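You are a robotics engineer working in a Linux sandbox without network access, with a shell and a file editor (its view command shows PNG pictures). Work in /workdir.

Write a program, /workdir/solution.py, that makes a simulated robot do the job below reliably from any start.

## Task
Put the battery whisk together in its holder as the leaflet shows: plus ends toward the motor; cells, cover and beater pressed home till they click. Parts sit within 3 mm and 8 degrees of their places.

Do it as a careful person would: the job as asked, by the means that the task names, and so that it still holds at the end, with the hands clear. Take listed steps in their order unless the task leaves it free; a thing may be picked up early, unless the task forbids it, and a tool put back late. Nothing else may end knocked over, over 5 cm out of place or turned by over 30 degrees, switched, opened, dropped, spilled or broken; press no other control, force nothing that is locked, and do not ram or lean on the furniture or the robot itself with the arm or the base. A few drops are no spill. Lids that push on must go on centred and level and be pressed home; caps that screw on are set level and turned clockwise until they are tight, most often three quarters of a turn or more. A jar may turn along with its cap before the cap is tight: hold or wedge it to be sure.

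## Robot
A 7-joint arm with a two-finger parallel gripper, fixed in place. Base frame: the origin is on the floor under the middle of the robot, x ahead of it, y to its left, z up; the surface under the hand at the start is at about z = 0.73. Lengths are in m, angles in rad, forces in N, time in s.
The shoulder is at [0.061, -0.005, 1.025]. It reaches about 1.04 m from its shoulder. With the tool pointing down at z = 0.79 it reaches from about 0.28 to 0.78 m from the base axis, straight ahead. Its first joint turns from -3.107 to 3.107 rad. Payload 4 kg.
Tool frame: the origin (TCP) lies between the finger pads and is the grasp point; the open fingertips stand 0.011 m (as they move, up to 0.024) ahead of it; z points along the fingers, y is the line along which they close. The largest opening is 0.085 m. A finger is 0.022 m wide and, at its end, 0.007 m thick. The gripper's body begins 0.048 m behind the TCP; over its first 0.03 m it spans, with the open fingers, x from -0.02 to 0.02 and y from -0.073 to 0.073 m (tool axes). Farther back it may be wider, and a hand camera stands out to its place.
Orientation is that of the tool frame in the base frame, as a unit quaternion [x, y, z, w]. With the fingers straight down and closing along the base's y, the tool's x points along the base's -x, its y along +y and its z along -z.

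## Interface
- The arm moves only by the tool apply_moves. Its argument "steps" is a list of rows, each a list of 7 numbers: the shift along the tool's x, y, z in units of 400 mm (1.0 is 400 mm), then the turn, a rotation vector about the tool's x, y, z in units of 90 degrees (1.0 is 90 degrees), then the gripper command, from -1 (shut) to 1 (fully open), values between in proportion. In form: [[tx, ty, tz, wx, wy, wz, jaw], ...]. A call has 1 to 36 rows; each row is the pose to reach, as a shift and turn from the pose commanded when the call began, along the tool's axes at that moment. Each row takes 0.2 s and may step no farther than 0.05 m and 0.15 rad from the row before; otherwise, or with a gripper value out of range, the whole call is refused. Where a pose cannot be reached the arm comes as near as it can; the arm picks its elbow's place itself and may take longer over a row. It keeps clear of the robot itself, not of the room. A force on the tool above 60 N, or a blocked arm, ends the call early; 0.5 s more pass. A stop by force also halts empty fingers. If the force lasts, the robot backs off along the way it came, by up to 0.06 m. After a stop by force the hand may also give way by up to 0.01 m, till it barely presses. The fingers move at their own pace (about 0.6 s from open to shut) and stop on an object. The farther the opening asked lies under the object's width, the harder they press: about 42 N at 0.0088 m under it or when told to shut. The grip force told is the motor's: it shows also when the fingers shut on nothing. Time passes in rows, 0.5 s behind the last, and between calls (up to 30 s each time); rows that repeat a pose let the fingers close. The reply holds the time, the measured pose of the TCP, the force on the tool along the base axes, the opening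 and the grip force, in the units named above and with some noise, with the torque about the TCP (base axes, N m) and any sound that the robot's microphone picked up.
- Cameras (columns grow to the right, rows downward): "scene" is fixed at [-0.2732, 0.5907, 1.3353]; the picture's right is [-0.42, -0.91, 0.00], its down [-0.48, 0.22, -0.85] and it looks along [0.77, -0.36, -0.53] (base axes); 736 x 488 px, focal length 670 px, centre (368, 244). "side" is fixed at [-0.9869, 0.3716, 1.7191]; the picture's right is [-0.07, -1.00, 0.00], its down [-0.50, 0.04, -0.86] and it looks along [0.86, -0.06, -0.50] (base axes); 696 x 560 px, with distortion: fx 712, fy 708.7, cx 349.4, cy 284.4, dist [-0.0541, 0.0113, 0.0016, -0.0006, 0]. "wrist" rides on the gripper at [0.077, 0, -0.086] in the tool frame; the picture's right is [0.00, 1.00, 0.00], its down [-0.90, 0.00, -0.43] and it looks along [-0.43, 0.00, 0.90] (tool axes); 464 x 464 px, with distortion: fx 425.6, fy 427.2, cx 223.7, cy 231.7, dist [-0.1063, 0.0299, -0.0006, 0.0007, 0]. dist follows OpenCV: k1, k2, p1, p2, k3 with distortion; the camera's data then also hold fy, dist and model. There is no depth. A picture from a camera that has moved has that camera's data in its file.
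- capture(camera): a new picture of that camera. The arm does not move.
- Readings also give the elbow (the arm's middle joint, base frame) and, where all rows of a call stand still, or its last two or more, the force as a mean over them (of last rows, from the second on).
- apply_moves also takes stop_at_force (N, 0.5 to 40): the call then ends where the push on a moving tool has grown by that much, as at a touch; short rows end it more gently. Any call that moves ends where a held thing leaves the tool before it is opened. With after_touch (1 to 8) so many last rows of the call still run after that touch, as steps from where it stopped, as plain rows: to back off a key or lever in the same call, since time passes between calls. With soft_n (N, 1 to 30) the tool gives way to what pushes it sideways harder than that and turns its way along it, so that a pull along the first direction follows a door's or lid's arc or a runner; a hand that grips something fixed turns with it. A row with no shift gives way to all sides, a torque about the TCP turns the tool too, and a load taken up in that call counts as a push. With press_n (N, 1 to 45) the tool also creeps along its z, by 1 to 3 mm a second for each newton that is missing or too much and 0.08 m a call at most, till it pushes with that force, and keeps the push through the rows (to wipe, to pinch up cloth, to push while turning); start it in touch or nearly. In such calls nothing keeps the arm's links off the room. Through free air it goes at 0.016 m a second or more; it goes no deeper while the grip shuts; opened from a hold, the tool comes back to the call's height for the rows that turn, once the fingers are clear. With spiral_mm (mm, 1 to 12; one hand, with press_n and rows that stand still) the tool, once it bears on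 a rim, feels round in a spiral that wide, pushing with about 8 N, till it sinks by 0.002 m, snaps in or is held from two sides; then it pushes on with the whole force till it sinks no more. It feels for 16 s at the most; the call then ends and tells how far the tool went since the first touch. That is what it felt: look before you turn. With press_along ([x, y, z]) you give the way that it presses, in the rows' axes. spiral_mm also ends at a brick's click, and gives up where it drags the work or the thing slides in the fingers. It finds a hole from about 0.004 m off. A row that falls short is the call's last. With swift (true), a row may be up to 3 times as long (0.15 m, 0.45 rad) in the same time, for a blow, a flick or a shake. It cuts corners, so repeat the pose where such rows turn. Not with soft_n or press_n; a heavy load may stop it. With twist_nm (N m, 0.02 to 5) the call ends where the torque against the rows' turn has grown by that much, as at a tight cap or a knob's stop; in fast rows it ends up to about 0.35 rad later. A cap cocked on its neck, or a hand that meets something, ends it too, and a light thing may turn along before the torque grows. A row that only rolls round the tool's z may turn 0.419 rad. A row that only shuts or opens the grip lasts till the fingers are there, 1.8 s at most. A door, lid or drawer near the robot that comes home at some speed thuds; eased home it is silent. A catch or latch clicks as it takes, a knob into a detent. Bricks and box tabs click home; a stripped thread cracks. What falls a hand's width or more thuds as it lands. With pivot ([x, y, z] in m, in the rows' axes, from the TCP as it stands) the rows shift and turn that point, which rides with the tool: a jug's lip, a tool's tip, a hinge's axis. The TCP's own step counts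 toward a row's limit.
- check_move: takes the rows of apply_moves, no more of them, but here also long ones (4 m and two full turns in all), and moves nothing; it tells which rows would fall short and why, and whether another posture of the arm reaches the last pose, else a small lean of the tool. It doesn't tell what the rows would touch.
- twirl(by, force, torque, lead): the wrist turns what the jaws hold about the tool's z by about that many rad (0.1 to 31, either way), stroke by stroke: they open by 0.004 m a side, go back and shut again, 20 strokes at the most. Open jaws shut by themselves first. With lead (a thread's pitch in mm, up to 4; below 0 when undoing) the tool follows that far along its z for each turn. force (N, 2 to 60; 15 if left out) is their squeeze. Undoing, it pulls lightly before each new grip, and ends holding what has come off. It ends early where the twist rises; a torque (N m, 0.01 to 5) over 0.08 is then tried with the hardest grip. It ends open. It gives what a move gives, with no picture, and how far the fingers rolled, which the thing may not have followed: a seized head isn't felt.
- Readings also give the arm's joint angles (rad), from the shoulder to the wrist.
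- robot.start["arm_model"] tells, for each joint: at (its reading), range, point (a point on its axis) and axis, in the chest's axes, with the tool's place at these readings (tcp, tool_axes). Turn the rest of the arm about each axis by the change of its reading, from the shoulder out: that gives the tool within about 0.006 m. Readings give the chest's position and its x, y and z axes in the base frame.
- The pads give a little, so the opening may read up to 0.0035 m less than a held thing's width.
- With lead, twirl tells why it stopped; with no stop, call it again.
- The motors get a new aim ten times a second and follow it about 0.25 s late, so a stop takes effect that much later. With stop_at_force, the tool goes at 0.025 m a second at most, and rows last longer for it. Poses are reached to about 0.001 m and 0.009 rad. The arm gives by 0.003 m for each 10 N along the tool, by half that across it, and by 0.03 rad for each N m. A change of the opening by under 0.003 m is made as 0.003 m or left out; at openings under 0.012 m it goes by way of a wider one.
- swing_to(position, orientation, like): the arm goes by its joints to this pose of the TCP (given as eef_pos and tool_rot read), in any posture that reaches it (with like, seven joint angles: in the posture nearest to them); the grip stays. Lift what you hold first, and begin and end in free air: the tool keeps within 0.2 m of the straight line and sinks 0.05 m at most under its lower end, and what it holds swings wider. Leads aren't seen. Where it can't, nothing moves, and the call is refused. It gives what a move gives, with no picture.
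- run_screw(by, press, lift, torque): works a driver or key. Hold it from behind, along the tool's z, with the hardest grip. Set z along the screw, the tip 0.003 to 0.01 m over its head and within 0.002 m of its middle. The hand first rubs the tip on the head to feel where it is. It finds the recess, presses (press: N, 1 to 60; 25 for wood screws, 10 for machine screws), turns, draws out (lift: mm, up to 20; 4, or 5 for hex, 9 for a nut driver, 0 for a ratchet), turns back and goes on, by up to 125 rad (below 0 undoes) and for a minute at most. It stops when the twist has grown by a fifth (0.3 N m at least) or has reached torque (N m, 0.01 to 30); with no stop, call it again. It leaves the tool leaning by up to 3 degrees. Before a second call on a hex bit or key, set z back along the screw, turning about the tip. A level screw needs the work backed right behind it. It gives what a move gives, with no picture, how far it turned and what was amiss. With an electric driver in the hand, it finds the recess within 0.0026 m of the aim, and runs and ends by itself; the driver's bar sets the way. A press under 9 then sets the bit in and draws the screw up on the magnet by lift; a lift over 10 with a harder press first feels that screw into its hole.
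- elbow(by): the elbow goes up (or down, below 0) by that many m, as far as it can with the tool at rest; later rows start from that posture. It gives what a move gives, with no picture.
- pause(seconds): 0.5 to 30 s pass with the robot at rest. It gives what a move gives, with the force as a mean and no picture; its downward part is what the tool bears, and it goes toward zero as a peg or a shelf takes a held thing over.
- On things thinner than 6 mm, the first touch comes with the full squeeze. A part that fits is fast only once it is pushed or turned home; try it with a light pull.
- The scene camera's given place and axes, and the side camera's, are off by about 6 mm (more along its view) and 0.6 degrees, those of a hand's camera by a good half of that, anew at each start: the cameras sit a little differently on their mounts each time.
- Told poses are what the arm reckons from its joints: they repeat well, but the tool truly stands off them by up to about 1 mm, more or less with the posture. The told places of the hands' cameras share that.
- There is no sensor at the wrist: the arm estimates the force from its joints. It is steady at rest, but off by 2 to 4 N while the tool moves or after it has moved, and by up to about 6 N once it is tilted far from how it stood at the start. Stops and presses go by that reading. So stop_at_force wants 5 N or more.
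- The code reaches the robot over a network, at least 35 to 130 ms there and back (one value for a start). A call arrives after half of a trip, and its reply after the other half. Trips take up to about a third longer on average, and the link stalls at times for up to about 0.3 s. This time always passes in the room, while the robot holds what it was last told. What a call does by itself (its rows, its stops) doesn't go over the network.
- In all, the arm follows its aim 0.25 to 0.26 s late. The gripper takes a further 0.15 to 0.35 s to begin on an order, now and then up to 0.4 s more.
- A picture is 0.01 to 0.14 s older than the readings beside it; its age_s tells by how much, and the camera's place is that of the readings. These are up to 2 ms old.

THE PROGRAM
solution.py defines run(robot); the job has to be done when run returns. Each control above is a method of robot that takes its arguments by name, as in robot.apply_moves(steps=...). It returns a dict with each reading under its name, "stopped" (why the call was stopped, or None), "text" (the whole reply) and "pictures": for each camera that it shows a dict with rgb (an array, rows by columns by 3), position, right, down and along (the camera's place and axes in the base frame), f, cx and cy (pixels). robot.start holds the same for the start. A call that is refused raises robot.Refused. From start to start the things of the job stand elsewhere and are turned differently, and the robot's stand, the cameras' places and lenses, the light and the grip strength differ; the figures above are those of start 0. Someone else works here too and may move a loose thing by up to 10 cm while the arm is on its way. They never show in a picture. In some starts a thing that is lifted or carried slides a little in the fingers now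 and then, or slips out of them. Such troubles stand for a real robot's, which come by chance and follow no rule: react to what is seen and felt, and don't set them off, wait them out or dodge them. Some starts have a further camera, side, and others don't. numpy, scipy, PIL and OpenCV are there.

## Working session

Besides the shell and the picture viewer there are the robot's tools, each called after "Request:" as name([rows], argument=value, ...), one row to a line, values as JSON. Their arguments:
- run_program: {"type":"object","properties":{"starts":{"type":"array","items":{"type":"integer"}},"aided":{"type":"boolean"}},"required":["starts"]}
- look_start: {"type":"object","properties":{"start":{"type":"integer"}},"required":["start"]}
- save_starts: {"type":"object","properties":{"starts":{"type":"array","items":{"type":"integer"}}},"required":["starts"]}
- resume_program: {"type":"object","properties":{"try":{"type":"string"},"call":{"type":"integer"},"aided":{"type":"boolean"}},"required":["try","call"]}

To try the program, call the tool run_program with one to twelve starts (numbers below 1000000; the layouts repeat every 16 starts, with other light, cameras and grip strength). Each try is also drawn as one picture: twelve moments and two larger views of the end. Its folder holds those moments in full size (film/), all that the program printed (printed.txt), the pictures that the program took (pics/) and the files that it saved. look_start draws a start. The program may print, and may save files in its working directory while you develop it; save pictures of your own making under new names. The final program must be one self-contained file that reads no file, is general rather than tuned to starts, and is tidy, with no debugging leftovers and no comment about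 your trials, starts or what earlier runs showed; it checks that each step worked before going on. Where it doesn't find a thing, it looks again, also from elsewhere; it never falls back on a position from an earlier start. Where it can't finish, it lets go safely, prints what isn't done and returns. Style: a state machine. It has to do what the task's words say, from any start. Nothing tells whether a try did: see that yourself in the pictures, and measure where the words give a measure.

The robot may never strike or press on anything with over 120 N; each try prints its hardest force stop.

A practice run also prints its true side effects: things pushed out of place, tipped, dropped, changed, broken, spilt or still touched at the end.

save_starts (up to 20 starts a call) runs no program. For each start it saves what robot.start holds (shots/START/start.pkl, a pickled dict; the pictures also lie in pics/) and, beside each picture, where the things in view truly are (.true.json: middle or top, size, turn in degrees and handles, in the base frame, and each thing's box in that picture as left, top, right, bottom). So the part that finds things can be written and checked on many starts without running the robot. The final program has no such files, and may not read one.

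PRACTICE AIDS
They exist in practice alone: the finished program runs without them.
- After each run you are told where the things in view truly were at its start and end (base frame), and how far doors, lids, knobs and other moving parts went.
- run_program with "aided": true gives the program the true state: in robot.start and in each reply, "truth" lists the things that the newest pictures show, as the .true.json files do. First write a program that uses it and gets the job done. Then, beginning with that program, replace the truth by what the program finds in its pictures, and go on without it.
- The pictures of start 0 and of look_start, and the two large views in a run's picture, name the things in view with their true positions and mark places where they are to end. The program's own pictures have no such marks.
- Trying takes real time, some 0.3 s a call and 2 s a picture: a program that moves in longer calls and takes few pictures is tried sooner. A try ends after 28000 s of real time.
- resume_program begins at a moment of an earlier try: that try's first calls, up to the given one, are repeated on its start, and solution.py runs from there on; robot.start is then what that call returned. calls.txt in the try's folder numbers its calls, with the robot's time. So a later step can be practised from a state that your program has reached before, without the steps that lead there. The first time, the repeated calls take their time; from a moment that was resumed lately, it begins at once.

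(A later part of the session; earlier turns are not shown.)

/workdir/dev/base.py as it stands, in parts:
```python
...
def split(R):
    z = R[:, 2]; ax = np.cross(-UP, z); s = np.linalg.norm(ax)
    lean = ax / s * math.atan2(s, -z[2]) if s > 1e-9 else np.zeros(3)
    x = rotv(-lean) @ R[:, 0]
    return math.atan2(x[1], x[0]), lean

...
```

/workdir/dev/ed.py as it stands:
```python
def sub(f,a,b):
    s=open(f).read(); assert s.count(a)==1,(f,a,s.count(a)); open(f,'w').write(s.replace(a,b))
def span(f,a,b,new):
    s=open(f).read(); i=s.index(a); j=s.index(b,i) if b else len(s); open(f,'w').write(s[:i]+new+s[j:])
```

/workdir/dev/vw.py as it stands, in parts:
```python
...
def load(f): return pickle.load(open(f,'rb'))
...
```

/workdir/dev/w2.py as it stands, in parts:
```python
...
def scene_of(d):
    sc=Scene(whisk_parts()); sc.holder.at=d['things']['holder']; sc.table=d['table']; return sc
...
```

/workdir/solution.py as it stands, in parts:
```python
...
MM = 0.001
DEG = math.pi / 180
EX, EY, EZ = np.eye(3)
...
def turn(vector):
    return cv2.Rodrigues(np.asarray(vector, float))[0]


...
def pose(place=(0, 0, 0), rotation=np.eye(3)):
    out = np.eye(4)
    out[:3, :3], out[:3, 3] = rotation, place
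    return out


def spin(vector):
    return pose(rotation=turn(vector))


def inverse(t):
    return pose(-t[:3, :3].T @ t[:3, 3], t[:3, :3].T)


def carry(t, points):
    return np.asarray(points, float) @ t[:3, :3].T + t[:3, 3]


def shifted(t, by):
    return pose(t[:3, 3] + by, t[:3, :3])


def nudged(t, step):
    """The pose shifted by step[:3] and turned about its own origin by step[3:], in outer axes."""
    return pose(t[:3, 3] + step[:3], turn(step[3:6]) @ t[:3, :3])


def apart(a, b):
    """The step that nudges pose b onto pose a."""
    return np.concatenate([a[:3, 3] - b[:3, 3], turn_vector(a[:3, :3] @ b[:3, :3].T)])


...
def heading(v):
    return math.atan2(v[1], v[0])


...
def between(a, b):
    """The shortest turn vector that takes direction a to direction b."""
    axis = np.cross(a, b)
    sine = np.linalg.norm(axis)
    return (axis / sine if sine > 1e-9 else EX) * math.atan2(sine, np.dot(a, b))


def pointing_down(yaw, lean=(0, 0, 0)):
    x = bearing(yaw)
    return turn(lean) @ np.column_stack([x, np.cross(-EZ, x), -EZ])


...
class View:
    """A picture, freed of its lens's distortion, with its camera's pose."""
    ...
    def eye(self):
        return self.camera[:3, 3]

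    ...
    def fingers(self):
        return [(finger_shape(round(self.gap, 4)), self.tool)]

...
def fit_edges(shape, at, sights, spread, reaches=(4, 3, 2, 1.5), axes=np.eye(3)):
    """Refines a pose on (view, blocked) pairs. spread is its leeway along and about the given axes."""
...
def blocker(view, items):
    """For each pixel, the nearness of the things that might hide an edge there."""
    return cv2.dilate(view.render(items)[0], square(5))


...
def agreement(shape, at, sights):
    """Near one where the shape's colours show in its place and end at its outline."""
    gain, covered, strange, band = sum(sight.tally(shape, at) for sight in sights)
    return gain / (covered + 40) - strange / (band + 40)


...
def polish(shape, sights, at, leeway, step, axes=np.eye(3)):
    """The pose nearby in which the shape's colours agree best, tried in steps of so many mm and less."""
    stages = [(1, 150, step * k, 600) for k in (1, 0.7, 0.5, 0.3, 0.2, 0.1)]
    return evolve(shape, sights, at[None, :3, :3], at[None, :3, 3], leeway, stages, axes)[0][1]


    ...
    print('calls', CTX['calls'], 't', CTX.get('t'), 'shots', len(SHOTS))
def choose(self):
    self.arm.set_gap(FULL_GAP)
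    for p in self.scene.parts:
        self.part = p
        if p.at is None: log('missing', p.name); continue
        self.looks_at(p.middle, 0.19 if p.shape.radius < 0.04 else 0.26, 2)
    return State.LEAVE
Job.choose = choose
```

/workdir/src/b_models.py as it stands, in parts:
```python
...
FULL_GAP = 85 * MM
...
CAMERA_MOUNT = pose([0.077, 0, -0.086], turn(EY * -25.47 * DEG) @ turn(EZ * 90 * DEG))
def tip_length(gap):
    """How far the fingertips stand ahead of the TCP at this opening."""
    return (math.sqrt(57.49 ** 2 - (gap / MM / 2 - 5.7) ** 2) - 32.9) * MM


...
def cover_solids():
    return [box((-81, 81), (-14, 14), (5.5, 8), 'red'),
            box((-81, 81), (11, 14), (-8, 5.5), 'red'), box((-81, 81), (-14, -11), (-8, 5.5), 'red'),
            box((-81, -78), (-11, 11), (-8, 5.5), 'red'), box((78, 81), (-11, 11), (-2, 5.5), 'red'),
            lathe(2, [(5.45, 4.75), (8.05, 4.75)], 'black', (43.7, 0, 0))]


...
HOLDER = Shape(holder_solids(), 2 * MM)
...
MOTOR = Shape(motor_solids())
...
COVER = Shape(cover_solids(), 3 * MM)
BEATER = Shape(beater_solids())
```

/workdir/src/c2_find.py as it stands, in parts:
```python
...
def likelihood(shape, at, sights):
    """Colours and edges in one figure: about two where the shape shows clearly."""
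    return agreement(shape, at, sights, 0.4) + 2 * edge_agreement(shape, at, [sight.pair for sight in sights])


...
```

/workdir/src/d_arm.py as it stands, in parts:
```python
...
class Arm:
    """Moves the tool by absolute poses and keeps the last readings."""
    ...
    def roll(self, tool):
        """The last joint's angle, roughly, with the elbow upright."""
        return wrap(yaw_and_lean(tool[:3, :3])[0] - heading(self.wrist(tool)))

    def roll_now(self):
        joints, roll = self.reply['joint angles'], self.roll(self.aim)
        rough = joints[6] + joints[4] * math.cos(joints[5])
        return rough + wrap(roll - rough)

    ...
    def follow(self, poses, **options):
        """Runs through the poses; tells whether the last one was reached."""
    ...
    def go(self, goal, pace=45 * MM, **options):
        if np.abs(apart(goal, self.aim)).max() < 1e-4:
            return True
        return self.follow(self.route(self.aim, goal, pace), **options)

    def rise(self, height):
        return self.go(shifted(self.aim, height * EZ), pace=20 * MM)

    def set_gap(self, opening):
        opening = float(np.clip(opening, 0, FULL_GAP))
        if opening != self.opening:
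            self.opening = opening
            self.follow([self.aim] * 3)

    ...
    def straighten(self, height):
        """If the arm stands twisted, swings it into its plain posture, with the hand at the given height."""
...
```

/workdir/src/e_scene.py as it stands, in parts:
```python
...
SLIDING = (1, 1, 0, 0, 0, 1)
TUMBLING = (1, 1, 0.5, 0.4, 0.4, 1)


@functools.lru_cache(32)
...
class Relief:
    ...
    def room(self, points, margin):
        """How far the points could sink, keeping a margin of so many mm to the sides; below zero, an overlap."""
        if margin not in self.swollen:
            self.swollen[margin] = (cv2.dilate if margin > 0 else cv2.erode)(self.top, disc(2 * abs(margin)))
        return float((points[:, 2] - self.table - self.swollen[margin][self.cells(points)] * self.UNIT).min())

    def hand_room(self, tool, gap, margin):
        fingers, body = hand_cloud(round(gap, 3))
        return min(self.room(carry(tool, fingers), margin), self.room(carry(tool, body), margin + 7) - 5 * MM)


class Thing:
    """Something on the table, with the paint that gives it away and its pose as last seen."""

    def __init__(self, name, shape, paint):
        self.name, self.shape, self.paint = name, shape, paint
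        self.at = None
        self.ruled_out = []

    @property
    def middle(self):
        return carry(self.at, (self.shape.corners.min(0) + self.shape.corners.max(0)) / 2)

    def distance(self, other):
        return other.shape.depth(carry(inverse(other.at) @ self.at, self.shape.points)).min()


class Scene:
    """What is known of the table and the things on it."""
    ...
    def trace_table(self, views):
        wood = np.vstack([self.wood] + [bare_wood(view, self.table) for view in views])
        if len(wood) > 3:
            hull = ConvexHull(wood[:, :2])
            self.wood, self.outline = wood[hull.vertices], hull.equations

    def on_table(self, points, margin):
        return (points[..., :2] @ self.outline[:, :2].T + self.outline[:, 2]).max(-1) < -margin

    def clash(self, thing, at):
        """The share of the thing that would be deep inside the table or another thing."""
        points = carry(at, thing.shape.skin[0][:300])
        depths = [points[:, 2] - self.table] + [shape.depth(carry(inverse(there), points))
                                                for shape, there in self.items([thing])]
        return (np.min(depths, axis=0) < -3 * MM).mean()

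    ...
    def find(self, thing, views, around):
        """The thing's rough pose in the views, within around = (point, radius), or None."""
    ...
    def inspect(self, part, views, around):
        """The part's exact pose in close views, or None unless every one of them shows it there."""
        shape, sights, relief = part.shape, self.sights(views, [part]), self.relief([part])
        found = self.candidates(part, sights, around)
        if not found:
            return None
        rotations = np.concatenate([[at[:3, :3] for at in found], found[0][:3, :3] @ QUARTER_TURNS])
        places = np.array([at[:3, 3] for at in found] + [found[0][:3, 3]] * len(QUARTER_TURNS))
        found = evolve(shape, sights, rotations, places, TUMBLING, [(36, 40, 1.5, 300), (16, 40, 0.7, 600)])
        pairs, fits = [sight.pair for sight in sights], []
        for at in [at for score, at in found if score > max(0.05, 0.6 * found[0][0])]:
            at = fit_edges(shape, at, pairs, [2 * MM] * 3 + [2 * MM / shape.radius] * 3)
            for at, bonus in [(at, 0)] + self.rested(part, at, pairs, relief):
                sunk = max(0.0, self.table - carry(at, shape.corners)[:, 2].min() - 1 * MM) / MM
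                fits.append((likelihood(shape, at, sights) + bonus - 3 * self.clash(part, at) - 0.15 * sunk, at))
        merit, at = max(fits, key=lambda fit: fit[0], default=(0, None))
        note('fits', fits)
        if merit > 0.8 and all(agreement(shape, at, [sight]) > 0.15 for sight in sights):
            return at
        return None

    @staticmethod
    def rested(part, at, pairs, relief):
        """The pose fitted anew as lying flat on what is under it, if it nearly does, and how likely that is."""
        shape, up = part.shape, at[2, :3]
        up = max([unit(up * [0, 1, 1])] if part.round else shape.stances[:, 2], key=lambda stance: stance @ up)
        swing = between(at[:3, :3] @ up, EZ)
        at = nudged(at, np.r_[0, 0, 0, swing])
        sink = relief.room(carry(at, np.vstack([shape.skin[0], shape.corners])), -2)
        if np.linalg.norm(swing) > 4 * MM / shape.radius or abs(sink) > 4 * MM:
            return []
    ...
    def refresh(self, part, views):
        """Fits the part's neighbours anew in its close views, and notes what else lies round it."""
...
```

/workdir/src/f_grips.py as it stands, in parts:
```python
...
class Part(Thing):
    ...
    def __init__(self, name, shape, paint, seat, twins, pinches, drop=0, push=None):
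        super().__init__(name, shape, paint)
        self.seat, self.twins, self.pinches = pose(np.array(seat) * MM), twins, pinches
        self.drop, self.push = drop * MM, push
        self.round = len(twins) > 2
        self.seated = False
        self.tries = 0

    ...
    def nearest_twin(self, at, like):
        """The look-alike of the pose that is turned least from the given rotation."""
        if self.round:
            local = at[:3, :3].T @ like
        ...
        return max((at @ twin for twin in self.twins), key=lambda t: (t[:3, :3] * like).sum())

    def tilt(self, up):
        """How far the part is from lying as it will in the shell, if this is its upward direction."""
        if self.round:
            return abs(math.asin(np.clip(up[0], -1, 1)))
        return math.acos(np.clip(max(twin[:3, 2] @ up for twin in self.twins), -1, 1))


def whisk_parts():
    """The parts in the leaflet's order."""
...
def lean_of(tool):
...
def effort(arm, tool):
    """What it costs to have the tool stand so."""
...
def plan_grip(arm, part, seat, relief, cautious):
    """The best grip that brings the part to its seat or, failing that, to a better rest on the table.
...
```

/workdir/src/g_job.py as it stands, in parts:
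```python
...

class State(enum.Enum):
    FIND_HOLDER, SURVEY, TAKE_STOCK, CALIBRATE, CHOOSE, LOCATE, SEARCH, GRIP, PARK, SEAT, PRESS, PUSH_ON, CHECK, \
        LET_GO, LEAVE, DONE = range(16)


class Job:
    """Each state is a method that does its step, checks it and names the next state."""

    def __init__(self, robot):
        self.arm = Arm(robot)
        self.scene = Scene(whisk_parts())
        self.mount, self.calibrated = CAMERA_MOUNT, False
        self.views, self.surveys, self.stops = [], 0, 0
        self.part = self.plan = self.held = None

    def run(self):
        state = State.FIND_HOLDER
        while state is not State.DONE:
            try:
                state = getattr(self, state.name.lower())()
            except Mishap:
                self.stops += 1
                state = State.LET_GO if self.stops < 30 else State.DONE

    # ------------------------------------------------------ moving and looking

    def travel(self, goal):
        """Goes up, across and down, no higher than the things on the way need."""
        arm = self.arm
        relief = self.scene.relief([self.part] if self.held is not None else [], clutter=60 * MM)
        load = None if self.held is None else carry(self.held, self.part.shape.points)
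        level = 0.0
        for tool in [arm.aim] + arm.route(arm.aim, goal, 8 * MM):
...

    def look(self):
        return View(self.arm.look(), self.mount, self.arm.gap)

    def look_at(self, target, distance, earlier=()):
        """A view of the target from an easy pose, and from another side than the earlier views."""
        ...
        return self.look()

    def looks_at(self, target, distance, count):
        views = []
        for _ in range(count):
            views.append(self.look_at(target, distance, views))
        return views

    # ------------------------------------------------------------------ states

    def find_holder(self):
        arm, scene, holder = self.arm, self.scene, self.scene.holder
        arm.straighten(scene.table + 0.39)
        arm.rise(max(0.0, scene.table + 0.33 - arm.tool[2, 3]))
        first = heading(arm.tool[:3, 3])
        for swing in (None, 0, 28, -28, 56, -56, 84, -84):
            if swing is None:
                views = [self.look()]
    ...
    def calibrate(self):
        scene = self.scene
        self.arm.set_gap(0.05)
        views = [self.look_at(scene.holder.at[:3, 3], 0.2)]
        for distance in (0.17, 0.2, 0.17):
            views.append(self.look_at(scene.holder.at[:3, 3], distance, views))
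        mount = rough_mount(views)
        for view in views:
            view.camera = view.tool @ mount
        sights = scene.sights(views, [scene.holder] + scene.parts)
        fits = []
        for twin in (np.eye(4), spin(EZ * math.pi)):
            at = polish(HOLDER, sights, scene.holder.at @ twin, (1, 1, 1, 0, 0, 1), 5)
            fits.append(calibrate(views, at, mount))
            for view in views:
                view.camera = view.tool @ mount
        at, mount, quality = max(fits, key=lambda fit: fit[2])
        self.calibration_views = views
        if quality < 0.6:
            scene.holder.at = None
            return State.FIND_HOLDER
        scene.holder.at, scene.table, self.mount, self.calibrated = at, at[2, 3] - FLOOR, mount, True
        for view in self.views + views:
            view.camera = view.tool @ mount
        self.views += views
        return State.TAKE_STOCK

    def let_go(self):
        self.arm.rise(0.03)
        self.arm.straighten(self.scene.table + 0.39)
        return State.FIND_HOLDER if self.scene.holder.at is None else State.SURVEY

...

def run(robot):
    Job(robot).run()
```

View /workdir/view/o.png

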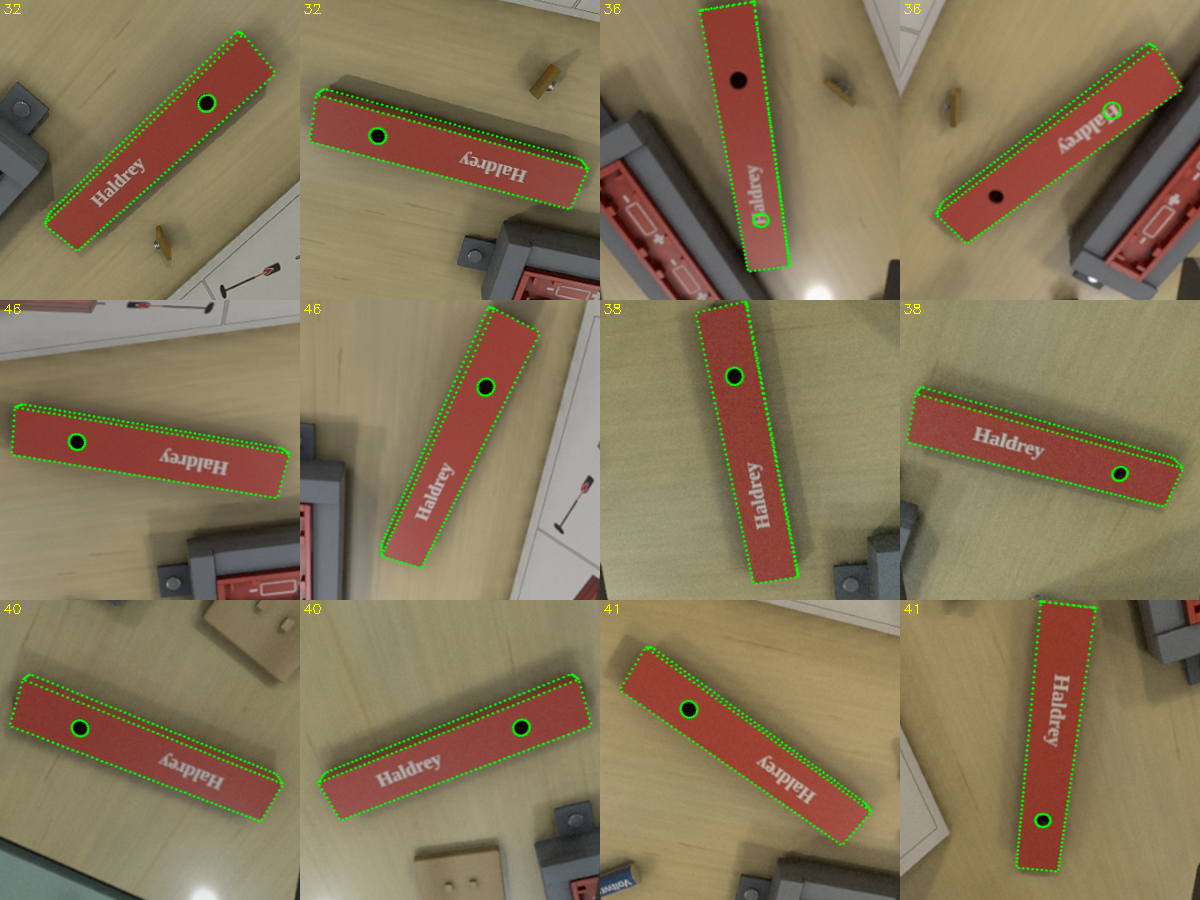

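```bash
cd /workdir && ./py - <<'E'
from ed import *
sub('src/a2_paint.py',"    'blue':","    'hole': [(.7, -2.1, -.15, .1, .35, .14, .15), (.3, -1.6, 0, .3, .4, .18, .2)],\n    'blue':")
sub('src/b_models.py',"(8.05, 4.75)], 'black'","(8.05, 4.75)], 'hole'")
span('src/e_scene.py',"        pairs, fits = [sight.pair","    @staticmethod\n    def rested",'''        pairs = [sight.pair for sight in sights]

        def weigh(rough):
            free = fit_edges(shape, rough, pairs, [2 * MM] * 3 + [2 * MM / shape.radius] * 3)
            for at, bonus in [(free, 0)] + self.rested(part, free, pairs, relief):
                sunk = max(0.0, self.table - carry(at, shape.corners)[:, 2].min() - 1 * MM) / MM
                yield Fit(likelihood(shape, at, sights) + bonus - 3 * self.clash(part, at) - 0.15 * sunk, at)

        fits = [fit for score, at in found if score >= min(found[0][0], 0.6 * found[0][0]) for fit in weigh(at)]
        best = max(fits, key=lambda fit: fit.merit)
        fits += [fit for axis in (EX, EY, EZ) for fit in weigh(best.at @ spin(axis * math.pi))]
        best = max(fits, key=lambda fit: fit.merit)
        note('fits', fits)
        if best.merit > 0.8 and all(agreement(shape, best.at, [sight]) > 0.15 for sight in sights):
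            return best.at
        return None

''')
sub('src/e_scene.py',"TUMBLING = (1, 1, 0.5, 0.4, 0.4, 1)\n","TUMBLING = (1, 1, 0.5, 0.4, 0.4, 1)\nFit = namedtuple('Fit', 'merit at')\n")

sub('src/d_arm.py','''    def rise(self, height):
        return self.go(shifted(self.aim, height * EZ), pace=20 * MM)
''','''    def ease(self, goal, lag=None, **options):
        """Goes slowly to the goal, aiming beyond it by the lag that the arm shows in free air."""
        return self.go(nudged(goal, self.lag if lag is None else lag), pace=5 * MM, **options)

    def push(self, way, force, seconds, **options):
        """Bears along the way with the given force."""
        self.follow([self.aim] * round(seconds / 0.2), press_n=force, press_along=(way @ self.aim[:3, :3]).tolist(),
                    **options)
        self.aim = self.tool

    def rise(self, height):
        done = self.go(shifted(self.aim, height * EZ), pace=15 * MM)
        if np.linalg.norm(self.lag[:3]) > 2 * MM:
            self.aim = self.tool
        return done
''')
sub('src/d_arm.py','''    def look(self):
''','''    @property
    def lag(self):
        return apart(self.aim, self.tool)

    def look(self):
''')
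sub('src/f_grips.py','''        self.seated = False
''','''        self.seated = self.clicked = False
''')
sub('src/f_grips.py','''    def tilt(self, up):''','''    def offset(self, seat):
        """How far the part lies from the seat, and how far it is turned, in the seat's axes."""
        return apart(inverse(seat) @ self.nearest_twin(self.at, seat[:3, :3]), np.eye(4))

    def tilt(self, up):''')

span('src/g_job.py',"class State(","    # ------------------------------------------------------ moving",'''class State(enum.Enum):
    FIND_HOLDER, SURVEY, TAKE_STOCK, CALIBRATE, CHOOSE, LOCATE, SEARCH, GRIP, PARK, SEAT, PRESS, PUSH_ON, CHECK, \\
        RECOVER, LEAVE, DONE = range(16)


class Job:
    """Each state is a method that does its step, checks it and names the next state."""

    def __init__(self, robot):
        self.arm = Arm(robot)
        self.scene = Scene(whisk_parts())
        self.mount, self.calibrated = CAMERA_MOUNT, False
        self.views, self.surveys, self.mishaps = [], 0, 0
        self.part = self.plan = self.held = self.last_seen = None

    def run(self):
        state = State.FIND_HOLDER
        while state is not State.DONE:
            try:
                state = getattr(self, state.name.lower())()
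            except Mishap:
                self.mishaps += 1
                state = State.RECOVER if self.mishaps < 30 else State.LEAVE

''')
sub('src/g_job.py',"        self.calibration_views = views\n","")
sub('src/g_job.py',"    # ------------------------------------------------------------------ states\n",'''    def close_looks(self):
        self.arm.set_gap(max(self.arm.opening, 50 * MM))
        return self.looks_at(self.part.middle, 0.16 + 1.2 * self.part.shape.radius, 2)

    def look_at_load(self):
        """A view in which the held part is fitted anew, since it may have slid between the pads."""
        view, shape = self.look(), self.part.shape
        sights, axes = self.scene.sights([view], [self.part]), view.tool[:3, :3]
        expected = view.tool @ self.held
        spread = [1.5 * MM, 0.15 * MM, 0.5 * MM, 0.002, 0.5 * MM / shape.radius, 0.002]
        fits = []
        for at, bonus in ((expected, 0.15), (polish(shape, sights, expected, (1, 0, 1, 0, 1, 0), 3, axes), 0)):
            at = fit_edges(shape, at, [sights[0].pair], spread, axes=axes)
            fits.append(Fit(likelihood(shape, at, sights) + bonus, at))
        best = max(fits, key=lambda fit: fit.merit)
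        note('load', (fits, expected, view))
        if not self.holding():
            raise Mishap
        self.held = inverse(view.tool) @ best.at
        return view

    def holding(self):
        return self.held is not None and -min(3.5 * MM, self.plan.pinch.width / 2) < self.arm.gap - self.plan.pinch.width < 3 * MM

    def seat_of(self, part, shell=None):
        """Where the part belongs; the beater's place depends on how the motor lies."""
        shell = self.scene.holder.at if shell is None else shell
        if part.shape is BEATER:
            motor = next(p for p in self.scene.parts if p.shape is MOTOR)
            off = motor.offset(self.scene.holder.at @ motor.seat)
            shell = shell @ nudged(motor.seat, off * [1, 1, 0, 0, 0, 1]) @ inverse(motor.seat)
        return shell @ part.seat

    def line_up(self, clear):
        """The tool's pose at the seat, from a look past the held part while it hangs so far clear of it."""
        part = self.part
        self.travel(shifted(self.seat_of(part) @ inverse(self.held), clear))
        view = self.look_at_load()
        others = [(p.shape, p.at) for p in self.scene.parts if p.seated]
        blocked = blocker(view, view.fingers() + others + [(part.shape, view.tool @ self.held)])
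        shell = fit_edges(HOLDER, self.scene.holder.at, [(view, blocked)], [1 * MM, 1 * MM, 0.3 * MM, 1e-4, 1e-4, 0.005])
        note('shell', shell)
        return self.seat_of(part, shell) @ inverse(self.held)

    def release(self, spare):
        """Opens the fingers a little and draws them back."""
        arm = self.arm
        self.part.at, self.held = arm.tool @ self.held, None
        arm.set_gap(self.plan.pinch.width + 2 * spare)
        arm.go(arm.aim @ pose(-12 * MM * EZ), pace=6 * MM)
        arm.rise(15 * MM)

    def listen(self):
        self.part.clicked |= any(word in sound for sound in self.arm.sounds for word in ('snap', 'click'))
        self.arm.sounds.clear()
        return self.part.clicked

    # ------------------------------------------------------------------ states
''')
span('src/g_job.py',"    def let_go(self):","\n\ndef run(robot):",'''    def choose(self):
        self.part = next((part for part in self.scene.parts if not part.seated), None)
        if self.part is None:
            return State.LEAVE
        if self.part.at is None:
            self.part.ruled_out.clear()
            return State.SURVEY
        return State.LOCATE

    def locate(self):
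        scene, part = self.scene, self.part
        part.tries += 1
        if part.tries > 14:
            return State.LEAVE
        self.last_seen = part.middle
        around, views = (part.middle, part.shape.radius + 30 * MM), self.close_looks()
        at = scene.inspect(part, views, around)
        if at is None:
            views.append(self.look_at(part.middle, 0.2 + part.shape.radius, views))
            at = scene.inspect(part, views[1:], around)
            views = views[1:]
        if at is None:
            part.ruled_out.append(self.last_seen)
            return State.SEARCH
        part.at = at
        if (state := self.verdict()) is not None:
            return state
        scene.refresh(part, views)
        return State.GRIP

    def verdict(self):
        """The next state if the part is at its seat, home or not yet; else None."""
        part = self.part
        off = part.offset(self.seat_of(part))
        note('offset', off)
        if np.linalg.norm(off[:3]) < 2 * MM and np.linalg.norm(off[3:]) < 6 * DEG and (part.push is None or part.clicked):
            part.seated = True
            return State.CHOOSE
        if part.push is not None and part.push[2] and np.linalg.norm(off[:2]) < 2.5 * MM and off[2] < 6 * MM \\
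                and np.linalg.norm(off[3:]) < 8 * DEG and part.tries % 2:
            return State.PRESS
        return None

    def search(self):
        scene, part = self.scene, self.part
        part.at = None
        self.arm.set_gap(FULL_GAP)
        views = self.looks_at(self.last_seen, 0.38, 2)
        scene.trace_table(views)
        part.at = scene.find(part, views, (self.last_seen, 0.25))
        return State.SURVEY if part.at is None else State.LOCATE

    def grip(self):
        arm, scene, part = self.arm, self.scene, self.part
        wanted = part is next(p for p in scene.parts if not p.seated)
        plan = self.plan = plan_grip(arm, part, self.seat_of(part) if wanted else None, scene.relief([part]),
                                     scene.relief([part], clutter=15 * MM))
        note('plan', plan)
        if plan is None:
            near = [p for p in scene.parts if p is not part and not p.seated and p.at is not None and part.distance(p) < 30 * MM]
            self.part = min(near, key=lambda p: p.tries, default=part)
            return State.LOCATE
        part.at = plan.tool @ plan.held
        arm.set_gap(plan.opening)
        self.travel(plan.tool @ pose(-(np.ptp(carry(plan.held, part.shape.corners)[:, 2]).clip(0, 25 * MM) + 12 * MM) * EZ))
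        sights = scene.sights([self.look()], [part])
        if agreement(part.shape, part.at, sights) < 0.2:
            return State.LOCATE
        at = fit_edges(part.shape, part.at, [sights[0].pair], [1 * MM, 1 * MM, 0.1 * MM, 1e-4, 1e-4, 0.3 * MM / part.shape.radius])
        note('hover', apart(at, part.at))
        goal = at @ inverse(plan.held)
        arrived = arm.ease(goal @ pose(-4 * MM * EZ), stop_at_force=8) and arm.ease(goal, stop_at_force=8)
        note('arrived', (arrived, apart(goal, arm.tool)))
        if arrived and np.linalg.norm(apart(goal, arm.tool)[:3]) < 1.5 * MM:
            arm.set_gap(plan.pinch.width - 10 * MM)
            self.held = plan.held @ np.eye(4)
            self.held[[0, 2], 3] = (inverse(arm.tool) @ at)[[0, 2], 3]
            if self.holding():
                arm.go(shifted(arm.aim, 8 * MM * EZ), pace=4 * MM)
                part.clicked = False
                return State.PARK if plan.up is not None else State.PUSH_ON if part.shape is BEATER else State.SEAT
            self.held = None
            arm.set_gap(plan.opening)
        arm.go(arm.aim @ pose(-25 * MM * EZ), pace=8 * MM)
        return State.LOCATE

    def park(self):
        """Sets the held part down on a free spot, lying better than before."""
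        arm, scene, part = self.arm, self.scene, self.part
        up = self.plan.up if self.plan.up is not None else inverse(self.held)[:3, :3] @ part.seat[2, :3] @ self.held[:3, :3]
        relief = scene.relief([part], clutter=30 * MM)
        steps = np.arange(-0.3, 0.31, 0.02)
        spots = np.stack(np.meshgrid(steps, steps, [0]), -1).reshape(-1, 3) + [*scene.holder.at[:2, 3], scene.table]
        spots = [s for s in spots[scene.on_table(spots, part.shape.radius + 50 * MM)] if relief.room(s[None], 30) > -1e-6]
        foot = (0.3 * MM - (part.shape.corners @ up).min()) * EZ
        poses = [pose(spot + foot, turn(EZ * yaw * DEG) @ turn(between(up, EZ))) for spot in spots for yaw in range(0, 360, 30)]

        def cost(at):
            tool = at @ inverse(self.held)
            return effort(arm, tool) + 5 * np.linalg.norm(at[:3, 3] - arm.aim[:3, 3]) + 0.1 * abs(arm.roll(tool) - arm.roll_now())

        for at in sorted(poses, key=cost):
            goal = at @ inverse(self.held)
            if relief.room(carry(at, part.shape.points), 25) > 0 and relief.hand_room(goal, self.plan.opening, 6) > -1.5 * MM:
                self.travel(shifted(goal, 8 * MM * EZ))
                arm.ease(goal, stop_at_force=6)
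                self.release(8 * MM)
                return State.CHOOSE
        return State.LEAVE

    def seat(self):
        """Lowers the held part into the shell, feeling for its place if it stands on a rim."""
        arm, part = self.arm, self.part
        entry = (17 if part.shape is COVER else 7) * MM
        goal = self.line_up((entry + 14 * MM) * EZ)
        arm.sounds.clear()
        if not (arm.ease(shifted(goal, (entry + 6 * MM) * EZ)) and arm.ease(shifted(goal, (entry + 2 * MM) * EZ))):
            raise Mishap
        lag = arm.lag
        for height in np.linspace(entry - 3.5 * MM, part.drop, math.ceil((entry - part.drop) / (4 * MM))):
            target = shifted(goal, height * EZ)
            done = arm.ease(target, lag, stop_at_force=12)
            short = arm.tool[2, 3] - target[2, 3]
            note('sink', (height, done, apart(arm.tool, target), arm.force))
            if (not done or short > 1.2 * MM) and height + short > part.drop + 2 * MM:
                arm.push(-EZ, 8, 1, spiral_mm=3)
                note('spiral', (arm.reply['text'], apart(arm.tool, goal)))
                arm.go(shifted(arm.aim, 0.5 * MM * EZ))
                break
        self.release(4.5 * MM)
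        return State.CHECK if part.push is None else State.PRESS

    def press(self):
        """Presses the part home with shut fingers, harder each time, till it clicks."""
        arm, part = self.arm, self.part
        top = carry(self.seat_of(part), part.shape.corners[:, 2].max() * EZ)
        along = heading(self.scene.holder.at[:3, 0])
        tools = [pose(top + (tip_length(0) + 9 * MM) * EZ, pointing_down(along + k * math.pi)) for k in (0, 1)]
        arm.set_gap(0)
        self.travel(min(tools, key=lambda tool: effort(arm, tool) + 0.1 * abs(arm.roll(tool) - arm.roll_now())))
        for force in (18, 28, 40):
            arm.push(-EZ, force, 2.4)
            note('press', (force, arm.force, arm.tool[2, 3] - tip_length(0) - top[2], list(arm.sounds)))
            if self.listen():
                break
        arm.rise(25 * MM)
        part.at = self.seat_of(part)
        return State.CHECK

    def push_on(self):
        """Pushes the held beater on along the motor's shaft till it clicks."""
        arm, part = self.arm, self.part
        out = self.seat_of(part)[:3, 0]
        goal = self.line_up(19 * MM * out + 12 * MM * EZ)
        arm.sounds.clear()
        if not (arm.ease(shifted(goal, 19 * MM * out + 4 * MM * EZ)) and arm.ease(shifted(goal, 19 * MM * out))
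                and arm.ease(shifted(goal, 16 * MM * out))):
            raise Mishap
        lag = arm.lag
        for ahead in (11, 3):
            target = shifted(goal, ahead * MM * out)
            done = arm.ease(target, lag, stop_at_force=12)
            short = apart(arm.tool, target)[:3] @ out
            note('slide', (ahead, done, apart(arm.tool, target), arm.force))
            if (not done or short > 1.2 * MM) and ahead * MM + short > 9 * MM:
                arm.push(-out, 10, 1, spiral_mm=4)
                note('spiral', (arm.reply['text'], apart(arm.tool, goal)))
                break
        for force in (12, 22, 32):
            if self.listen() or apart(arm.tool, goal)[:3] @ out > 9 * MM:
                break
            arm.push(-out, force, 1.6)
            note('press', (force, arm.force, apart(arm.tool, goal)[:3] @ out, list(arm.sounds)))
        if self.listen():
            self.release(6 * MM)
            return State.CHECK
        arm.go(shifted(arm.aim, 22 * MM * out), pace=5 * MM)
        part.tries += 1
        return State.PUSH_ON if part.tries % 3 else State.PARK

    def check(self):
        scene, part = self.scene, self.part
        part.at = self.seat_of(part)
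        sights = scene.sights(self.close_looks(), [part])
        pairs = [sight.pair for sight in sights]
        part.at = fit_edges(part.shape, part.at, pairs, [1.5 * MM] * 3 + [1.5 * MM / part.shape.radius] * 3)
        note('check', (likelihood(part.shape, part.at, sights), agreement(part.shape, part.at, sights)))
        if likelihood(part.shape, part.at, sights) > 1.2 and self.verdict() is State.CHOOSE:
            return State.CHOOSE
        return State.LOCATE

    def recover(self):
        """Gets clear after a stop or a lost part."""
        arm, part = self.arm, self.part
        arm.rise(30 * MM)
        if self.holding():
            return State.PARK
        if self.held is not None:
            self.last_seen = np.array([*(arm.tool @ self.held)[:2, 3], self.scene.table])
            self.held = None
            part.ruled_out.clear()
            return State.SEARCH
        arm.straighten(self.scene.table + 0.39)
        return State.CHOOSE if self.calibrated else State.FIND_HOLDER

    def leave(self):
        self.arm.rise(0.05)
        missing = [part.name for part in self.scene.parts if not part.seated]
        print('Not done: ' + ', '.join(missing) + ' not in place.' if missing else 'The whisk is put together.')
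        return State.DONE
''')
sub('src/g_job.py',"inverse(self.held)[:3, :3] @ part.seat[2, :3] @ self.held[:3, :3]","EZ")
E
cat > dev/hook.py <<'E'


# ---- development hooks
import pickle, time, traceback
np.set_printoptions(precision=2, suppress=True, linewidth=250)
LOG = open('log.txt', 'w'); SHOTS = []; CTX = {'state': '', 'calls': 0}
def log(*a): print(*a, file=LOG, flush=True)
def mm(e): return '[%s | %s]' % (' '.join('%.1f' % x for x in np.array(e[:3]) * 1000), ' '.join('%.1f' % x for x in np.array(e[3:]) / DEG))
def inshell(e):
    R = CTX['job'].scene.holder.at[:3, :3]; return mm(np.r_[e[:3] @ R, e[3:] @ R])
def note(k, v):
    J = CTX['job']
    if k == 'fits':
        v = sorted(v, key=lambda f: -f.merit); a = v[0].at; H = inverse(J.scene.holder.at) @ a
        r = [f.merit for f in v if np.linalg.norm(apart(J.part.nearest_twin(f.at, a[:3, :3]), a)[3:]) > 0.4] + [0]
        log('   fit %.2f rival %.2f at' % (v[0].merit, r[0]), (H[:3, 3] * 1000).round(1), 'up', a[2, :3], 'yaw %.0f' % (heading(H[:3, 0]) / DEG)); SHOTS[-1].setdefault('fit', a)
    elif k == 'load':
        fits, e, view = v; R = view.tool[:3, :3]; SHOTS[-1]['fit'] = max(fits, key=lambda f: f.merit).at
        log('   load', *['%.2f %s' % (f.merit, mm(np.kron(np.eye(2), R).T @ apart(f.at, e))) for f in fits], 'gap', J.arm.gap)
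    elif k == 'shell': log('   shell', inshell(apart(v, J.scene.holder.at)))
    elif k in ('offset', 'hover'): log('  ', k, mm(v))
    elif k == 'plan': log('   plan', v and ('cost %.2f width %.0f open %.0f lean %.0f' % (v.cost, v.pinch.width * 1000, v.opening * 1000, lean_of(v.tool) / DEG), (v.held[:3, 3] * 1000).round(1).tolist(), None if v.up is None else v.up.round(2).tolist()))
    elif k == 'arrived': log('   arrived', v[0], mm(v[1]))
    elif k in ('sink', 'slide'): log('  ', k, '%.4g' % v[0], v[1], inshell(v[2]), v[3] @ J.scene.holder.at[:3, :3])
    elif k == 'spiral': log('   spiral', inshell(v[1]), [l for l in v[0].split('\n') if not l.startswith(('t:', 'eef', 'tool_', 'ft_', 'mom', 'finger', 'joint', 'elbow', 'chest'))])
    else: log('  ', k, v)
class Spy:
    Refused = None
    def __init__(self, robot): self.r = robot; self.start = robot.start; self.Refused = robot.Refused
    def __getattr__(self, name):
        def call(**k):
            o = getattr(self.r, name)(**k); CTX['calls'] += 1; J = CTX['job']
            if name == 'capture':
                SHOTS.append(dict(tag=CTX['state'], part=J.part and J.part.name, pic=o['pictures'][k['camera']], truth=o.get('truth', []), gap=J.arm.gap, call=CTX['calls'],
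                                  things={t.name: t.at for t in [J.scene.holder] + J.scene.props + J.scene.parts}, mount=J.mount, held=J.held, table=J.scene.table,
                                  seated=[p.name for p in J.scene.parts if p.seated], outline=J.scene.outline))
            else:
                CTX['t'] = o.get('t'); CTX['peak'] = max(CTX.get('peak', 0), np.linalg.norm(o['ft_force']))
                if o['stopped'] or 'reach' in o['text'] or 'heard' in o or name != 'apply_moves':
                    log('   #%d' % CTX['calls'], name, o['stopped'], o.get('heard'), 'REACH' if 'reach' in o['text'] else '', o.get('eef_pos'), o.get('ft_force'), o.get('joint angles'))
            return o
        return call
def wrap_state(name):
    f = getattr(Job, name, None)
    if f is None: return
    def g(self):
        CTX['state'] = name; log('#%d s%d %s %s' % (CTX['calls'], len(SHOTS), name.upper(), self.part and self.part.name))
        try: return f(self)
        except Mishap: log('   MISHAP', [l.split(' in ')[-1] for l in traceback.format_exc().splitlines() if 'File' in l][1:]); raise
    setattr(Job, name, g)
def run(robot):
    for s in State: wrap_state(s.name.lower())
    J = CTX['job'] = Job(Spy(robot))
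    try: J.run()
    except Exception: log(traceback.format_exc()); print(traceback.format_exc()[-600:])
    pickle.dump(dict(shots=SHOTS, start=dict(robot.start), things={t.name: t.at for t in [J.scene.holder] + J.scene.props + J.scene.parts}, mount=J.mount, table=J.scene.table), open('data.pkl', 'wb'))
    print('calls', CTX['calls'], 't', CTX.get('t'), 'shots', len(SHOTS), 'cpu %.0f' % time.process_time(), 'tries', [p.tries for p in J.scene.parts], 'mishaps', J.mishaps)
E
cat > mk <<'E'
#!/bin/bash
cat src/*.py dev/hook.py "$@" > solution.py && python3 -m py_compile solution.py
E
chmod +x mk; ./mk; ./py dev/w5.py '01[02]_*' cover; cat > dev/w8.py <<'E'
from w2 import *
class R:
    pass
for run in sorted(glob.glob('/workdir/runs/'+sys.argv[1])):
    d=load(run+'/data.pkl'); sc=scene_of(d); r=R(); r.start=d['start']; arm=Arm(r)
    for t in sc.props+sc.parts: t.at=d['things'][t.name]
    sc.trace_table([View(s['pic'],d['mount'],s['gap']) for s in d['shots'] if s['tag']=='survey'])
    for p in sc.parts:
        V=[View(s['pic'],d['mount'],s['gap']) for s in d['shots'] if s['tag']=='choose' and s['part']==p.name]
        if not V: continue
        at=sc.inspect(p,V,(p.middle,0.03+p.shape.radius))
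        if at is None: continue
        p.at=at; t0=time.time(); seat=sc.holder.at@p.seat; rel=sc.relief([p]); v=plan_grip(arm,p,seat,rel,rel)
        print(run[-2:],'%-14s'%p.name,'%.1fs'%(time.time()-t0),v and ('cost %.2f width %.0f open %.0f lean %.0f' % (v.cost, v.pinch.width * 1000, v.opening * 1000, lean_of(v.tool) / DEG), (v.held[:3, 3] * 1000).round(1).tolist(), v.up))
        p.at=seat; p.seated=True
E
./py dev/w8.py '01[02]_*'
```

```text
32 cover          True merit 1.99 ag 0.79 rival 1.83@180 [-0.3 -0.4  0.2] [ 0. -0. -0.] z0 -0.0 0.9s
36 cover          True merit 2.10 ag 0.71 rival 1.87@180 [ 0.8  0.  -0.7] [ 0. -1. -0.] z0 -1.5 0.8s
46 cover          True merit 2.25 ag 0.79 rival 2.06@180 [-1.3 -0.4 -1.3] [ 0. -0. -0.] z0 -0.0 0.7s
38 cover          True merit 2.15 ag 0.80 rival 1.96@180 [ 1.4 -0.4 -0.2] [ 0. -0. -0.] z0 -0.0 0.9s
40 cover          True merit 1.88 ag 0.78 rival 1.74@180 [-0.8  0.9 -0.6] [-0.  0. -0.] z0 -0.0 0.8s
41 cover          True merit 2.36 ag 0.79 rival 1.73@180 [-0.3 -0.3 -0.4] [ 0.  0. -0.] z0 -0.0 0.6s
32 switch block   1.0s ('cost 19.64 width 12 open 28 lean 21', [-12.5, 0.0, 21.9], array([ 0.  , -0.81, -0.59]))
32 motor          0.2s ('cost 0.00 width 20 open 36 lean 0', [0.0, 0.0, 20.9], None)
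32 front cell     0.5s ('cost 0.00 width 14 open 30 lean 1', [0.0, 0.0, 21.1], None)
32 rear cell      0.4s ('cost 0.01 width 14 open 30 lean 2', [0.0, 0.0, 21.1], None)
32 cover          0.4s ('cost 0.00 width 28 open 44 lean 0', [0.0, 0.0, 19.0], None)
36 spring contact 0.3s ('cost 0.13 width 3 open 19 lean 7', [-0.1, 0.0, 28.2], None)
36 switch block   0.2s ('cost 0.04 width 20 open 36 lean 1', [0.0, 0.0, 24.3], None)
36 motor          0.2s ('cost 0.01 width 20 open 36 lean 3', [0.0, 0.0, 20.9], None)
36 front cell     0.4s ('cost 0.00 width 14 open 30 lean 0', [0.0, 0.0, 21.1], None)
36 rear cell      0.4s ('cost 0.09 width 14 open 30 lean 17', [0.0, 0.0, 21.1], None)
36 cover          0.3s ('cost 0.00 width 28 open 44 lean 1', [0.0, 0.0, 19.0], None)
46 motor          0.2s ('cost 0.00 width 20 open 36 lean 0', [0.0, 0.0, 20.9], None)
46 front cell     0.3s ('cost 0.01 width 14 open 30 lean 4', [0.0, 0.0, 21.1], None)
46 rear cell      0.3s ('cost 0.04 width 14 open 30 lean 11', [0.0, 0.0, 21.1], None)
46 cover          0.3s ('cost 0.01 width 28 open 44 lean 3', [0.0, 0.0, 19.0], None)
46 beater         0.4s ('cost 0.79 width 12 open 28 lean 16', [10.0, 0.0, 20.6], None)
38 spring contact 0.2s ('cost 0.31 width 3 open 19 lean 0', [0.0, 0.0, 28.2], None)
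38 switch block   0.2s ('cost 0.04 width 20 open 36 lean 1', [0.0, 0.0, 24.3], None)
38 motor          0.2s ('cost 0.00 width 20 open 36 lean 0', [0.0, 0.0, 20.9], None)
38 front cell     0.4s ('cost 0.01 width 14 open 30 lean 4', [0.0, 0.0, 21.1], None)
38 rear cell      0.4s ('cost 0.00 width 14 open 30 lean 0', [0.0, 0.0, 21.1], None)
38 cover          0.3s ('cost 0.12 width 28 open 44 lean 8', [0.0, 0.0, 19.0], None)
38 beater         0.3s ('cost 0.56 width 12 open 28 lean 12', [10.0, 0.0, 20.6], None)
40 spring contact 0.2s ('cost 0.26 width 3 open 19 lean 0', [0.0, 0.0, 28.2], None)
40 motor          0.2s ('cost 0.00 width 20 open 36 lean 0', [0.0, 0.0, 20.9], None)
40 front cell     0.4s ('cost 0.01 width 14 open 30 lean 2', [0.0, 0.0, 21.1], None)
40 rear cell      0.4s ('cost 0.03 width 14 open 30 lean 10', [0.0, 0.0, 21.1], None)
40 cover          0.3s ('cost 0.01 width 28 open 44 lean 3', [0.0, 0.0, 19.0], None)
40 beater         0.3s ('cost 0.48 width 12 open 28 lean 7', [10.0, 0.0, 20.6], None)
41 spring contact 0.2s ('cost 0.00 width 3 open 19 lean 0', [0.0, 0.0, 28.2], None)
41 switch block   0.8s ('cost 1.90 width 20 open 24 lean 0', [-2.5, 0.0, 24.3], None)
41 front cell     0.4s ('cost 0.00 width 14 open 30 lean 2', [0.0, 0.0, 21.1], None)
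41 rear cell      0.4s ('cost 0.02 width 14 open 30 lean 4', [0.0, 0.0, 21.1], None)
41 cover          0.3s ('cost 0.00 width 28 open 44 lean 0', [0.0, 0.0, 19.0], None)Traceback (most recent call last):
  File "/workdir/dev/w5.py", line 26, in <module>
    grid(ims,10,'o')
    ~~~~^^^^^^^^^^^^
  File "/workdir/dev/vw.py", line 4, in grid
    h=max(i.shape[0] for i in ims); w=max(i.shape[1] for i in ims)
ValueError: max() iterable argument is empty
```

```bash
cd /workdir && ./mk && wc -l solution.py && git add -A src dev mk >/dev/null 2>&1; git commit -qm "handling states" 2>&1 | tail -1
```

```text
1730 solution.py
bash: line 90: git: command not found
```

Request:
run_program(starts=[38,41], aided=true)

```text
start 38: the program ran to its end; ended at 1077 s after 783 calls; force stops 0; side effects: none; picture: runs/013_start38/film.png
truly, at the start (base frame, m): spring contact middle [0.719, 0.155, 0.738], turned 140.0 degrees; switch block middle [0.685, 0.285, 0.742], turned -87.0 degrees; motor middle [0.632, 0.212, 0.738], turned 120.0 degrees; cell middle [0.302, 0.428, 0.737], turned 74.0 degrees; cell middle [0.563, 0.245, 0.737], turned -37.0 degrees; whisk cover middle [0.494, 0.59, 0.738], turned 51.0 degrees; beater middle [0.667, 0.389, 0.752], turned -155.0 degrees; lolly stick middle [0.127, 0.622, 0.789], turned -45.0 degrees; cell board middle [0.403, 0.391, 0.737], turned -65.0 degrees; lolly stick middle [0.17, 0.665, 0.789], turned -45.0 degrees; lolly stick middle [0.212, 0.707, 0.789], turned -45.0 degrees; lolly stick middle [0.064, 0.686, 0.789], turned -45.0 degrees; slotted block middle [0.138, 0.696, 0.759], turned -45.0 degrees; whisk shell middle [0.545, 0.409, 0.759], turned -45.0 degrees; lolly stick middle [0.106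, 0.728, 0.789], turned -45.0 degrees; lolly stick middle [0.148, 0.771, 0.789], turned -45.0 degrees
truly, at the end (base frame, m): spring contact middle [0.493, 0.461, 0.767], turned -45.0 degrees; switch block middle [0.575, 0.378, 0.771], turned -45.0 degrees; motor middle [0.598, 0.357, 0.767], turned 45.0 degrees; cell middle [0.517, 0.44, 0.766], turned -45.0 degrees; cell middle [0.553, 0.404, 0.766], turned -45.0 degrees; whisk cover middle [0.545, 0.41, 0.77], turned -45.0 degrees; beater middle [0.667, 0.389, 0.752], turned -155.0 degrees; whisk shell middle [0.547, 0.411, 0.762], turned -45.0 degrees; notched rest middle [0.655, 0.404, 0.741], turned -52.0 degrees; cell board middle [0.403, 0.391, 0.737], turned -65.0 degrees; leaflet middle [0.811, 0.449, 0.863], turned -47.0 degrees
Not done: cover, beater not in place.
calls 783 t 1077.1 shots 151 cpu 116 tries [4, 1, 1, 1, 2, 15, 0] mishaps 2

start 41: the program ran to its end; ended at 952 s after 693 calls; force stops 0; side effects: none; picture: runs/013_start41/film.png
truly, at the start (base frame, m): spring contact middle [0.411, 0.311, 0.738], turned 0.0 degrees; switch block middle [0.48, 0.413, 0.742], turned -9.0 degrees; motor middle [0.513, 0.141, 0.738], turned 128.0 degrees; cell middle [0.203, 0.444, 0.737], turned -168.0 degrees; cell middle [0.284, 0.512, 0.737], turned 168.0 degrees; whisk cover middle [0.418, 0.536, 0.738], turned 111.0 degrees; beater middle [0.547, 0.431, 0.752], turned -144.0 degrees; whisk shell middle [0.439, 0.374, 0.759], turned -45.0 degrees; cell board middle [0.361, 0.29, 0.737], turned -45.0 degrees; lolly stick middle [0.021, 0.587, 0.789], turned -45.0 degrees; lolly stick middle [0.064, 0.629, 0.789], turned -45.0 degrees; notched rest middle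 [0.533, 0.444, 0.741], turned -41.0 degrees
truly, at the end (base frame, m): spring contact middle [0.387, 0.425, 0.764], turned -45.0 degrees; switch block middle [0.469, 0.343, 0.768], turned -45.0 degrees; motor middle [0.491, 0.321, 0.764], turned -131.0 degrees; cell middle [0.409, 0.403, 0.763], turned -45.0 degrees; cell middle [0.445, 0.367, 0.763], turned -45.0 degrees; whisk cover middle [0.439, 0.374, 0.767], turned -45.0 degrees; beater middle [0.547, 0.431, 0.752], turned -144.0 degrees; whisk shell middle [0.439, 0.374, 0.759], turned -45.0 degrees; notched rest middle [0.533, 0.444, 0.741], turned -41.0 degrees; cell board middle [0.361, 0.29, 0.737], turned -45.0 degrees; leaflet middle [0.66, 0.522, 0.863], turned -44.0 degrees
Not done: cover, beater not in place.
calls 693 t 951.8 shots 117 cpu 81 tries [1, 1, 1, 1, 1, 15, 0] mishaps 0
```

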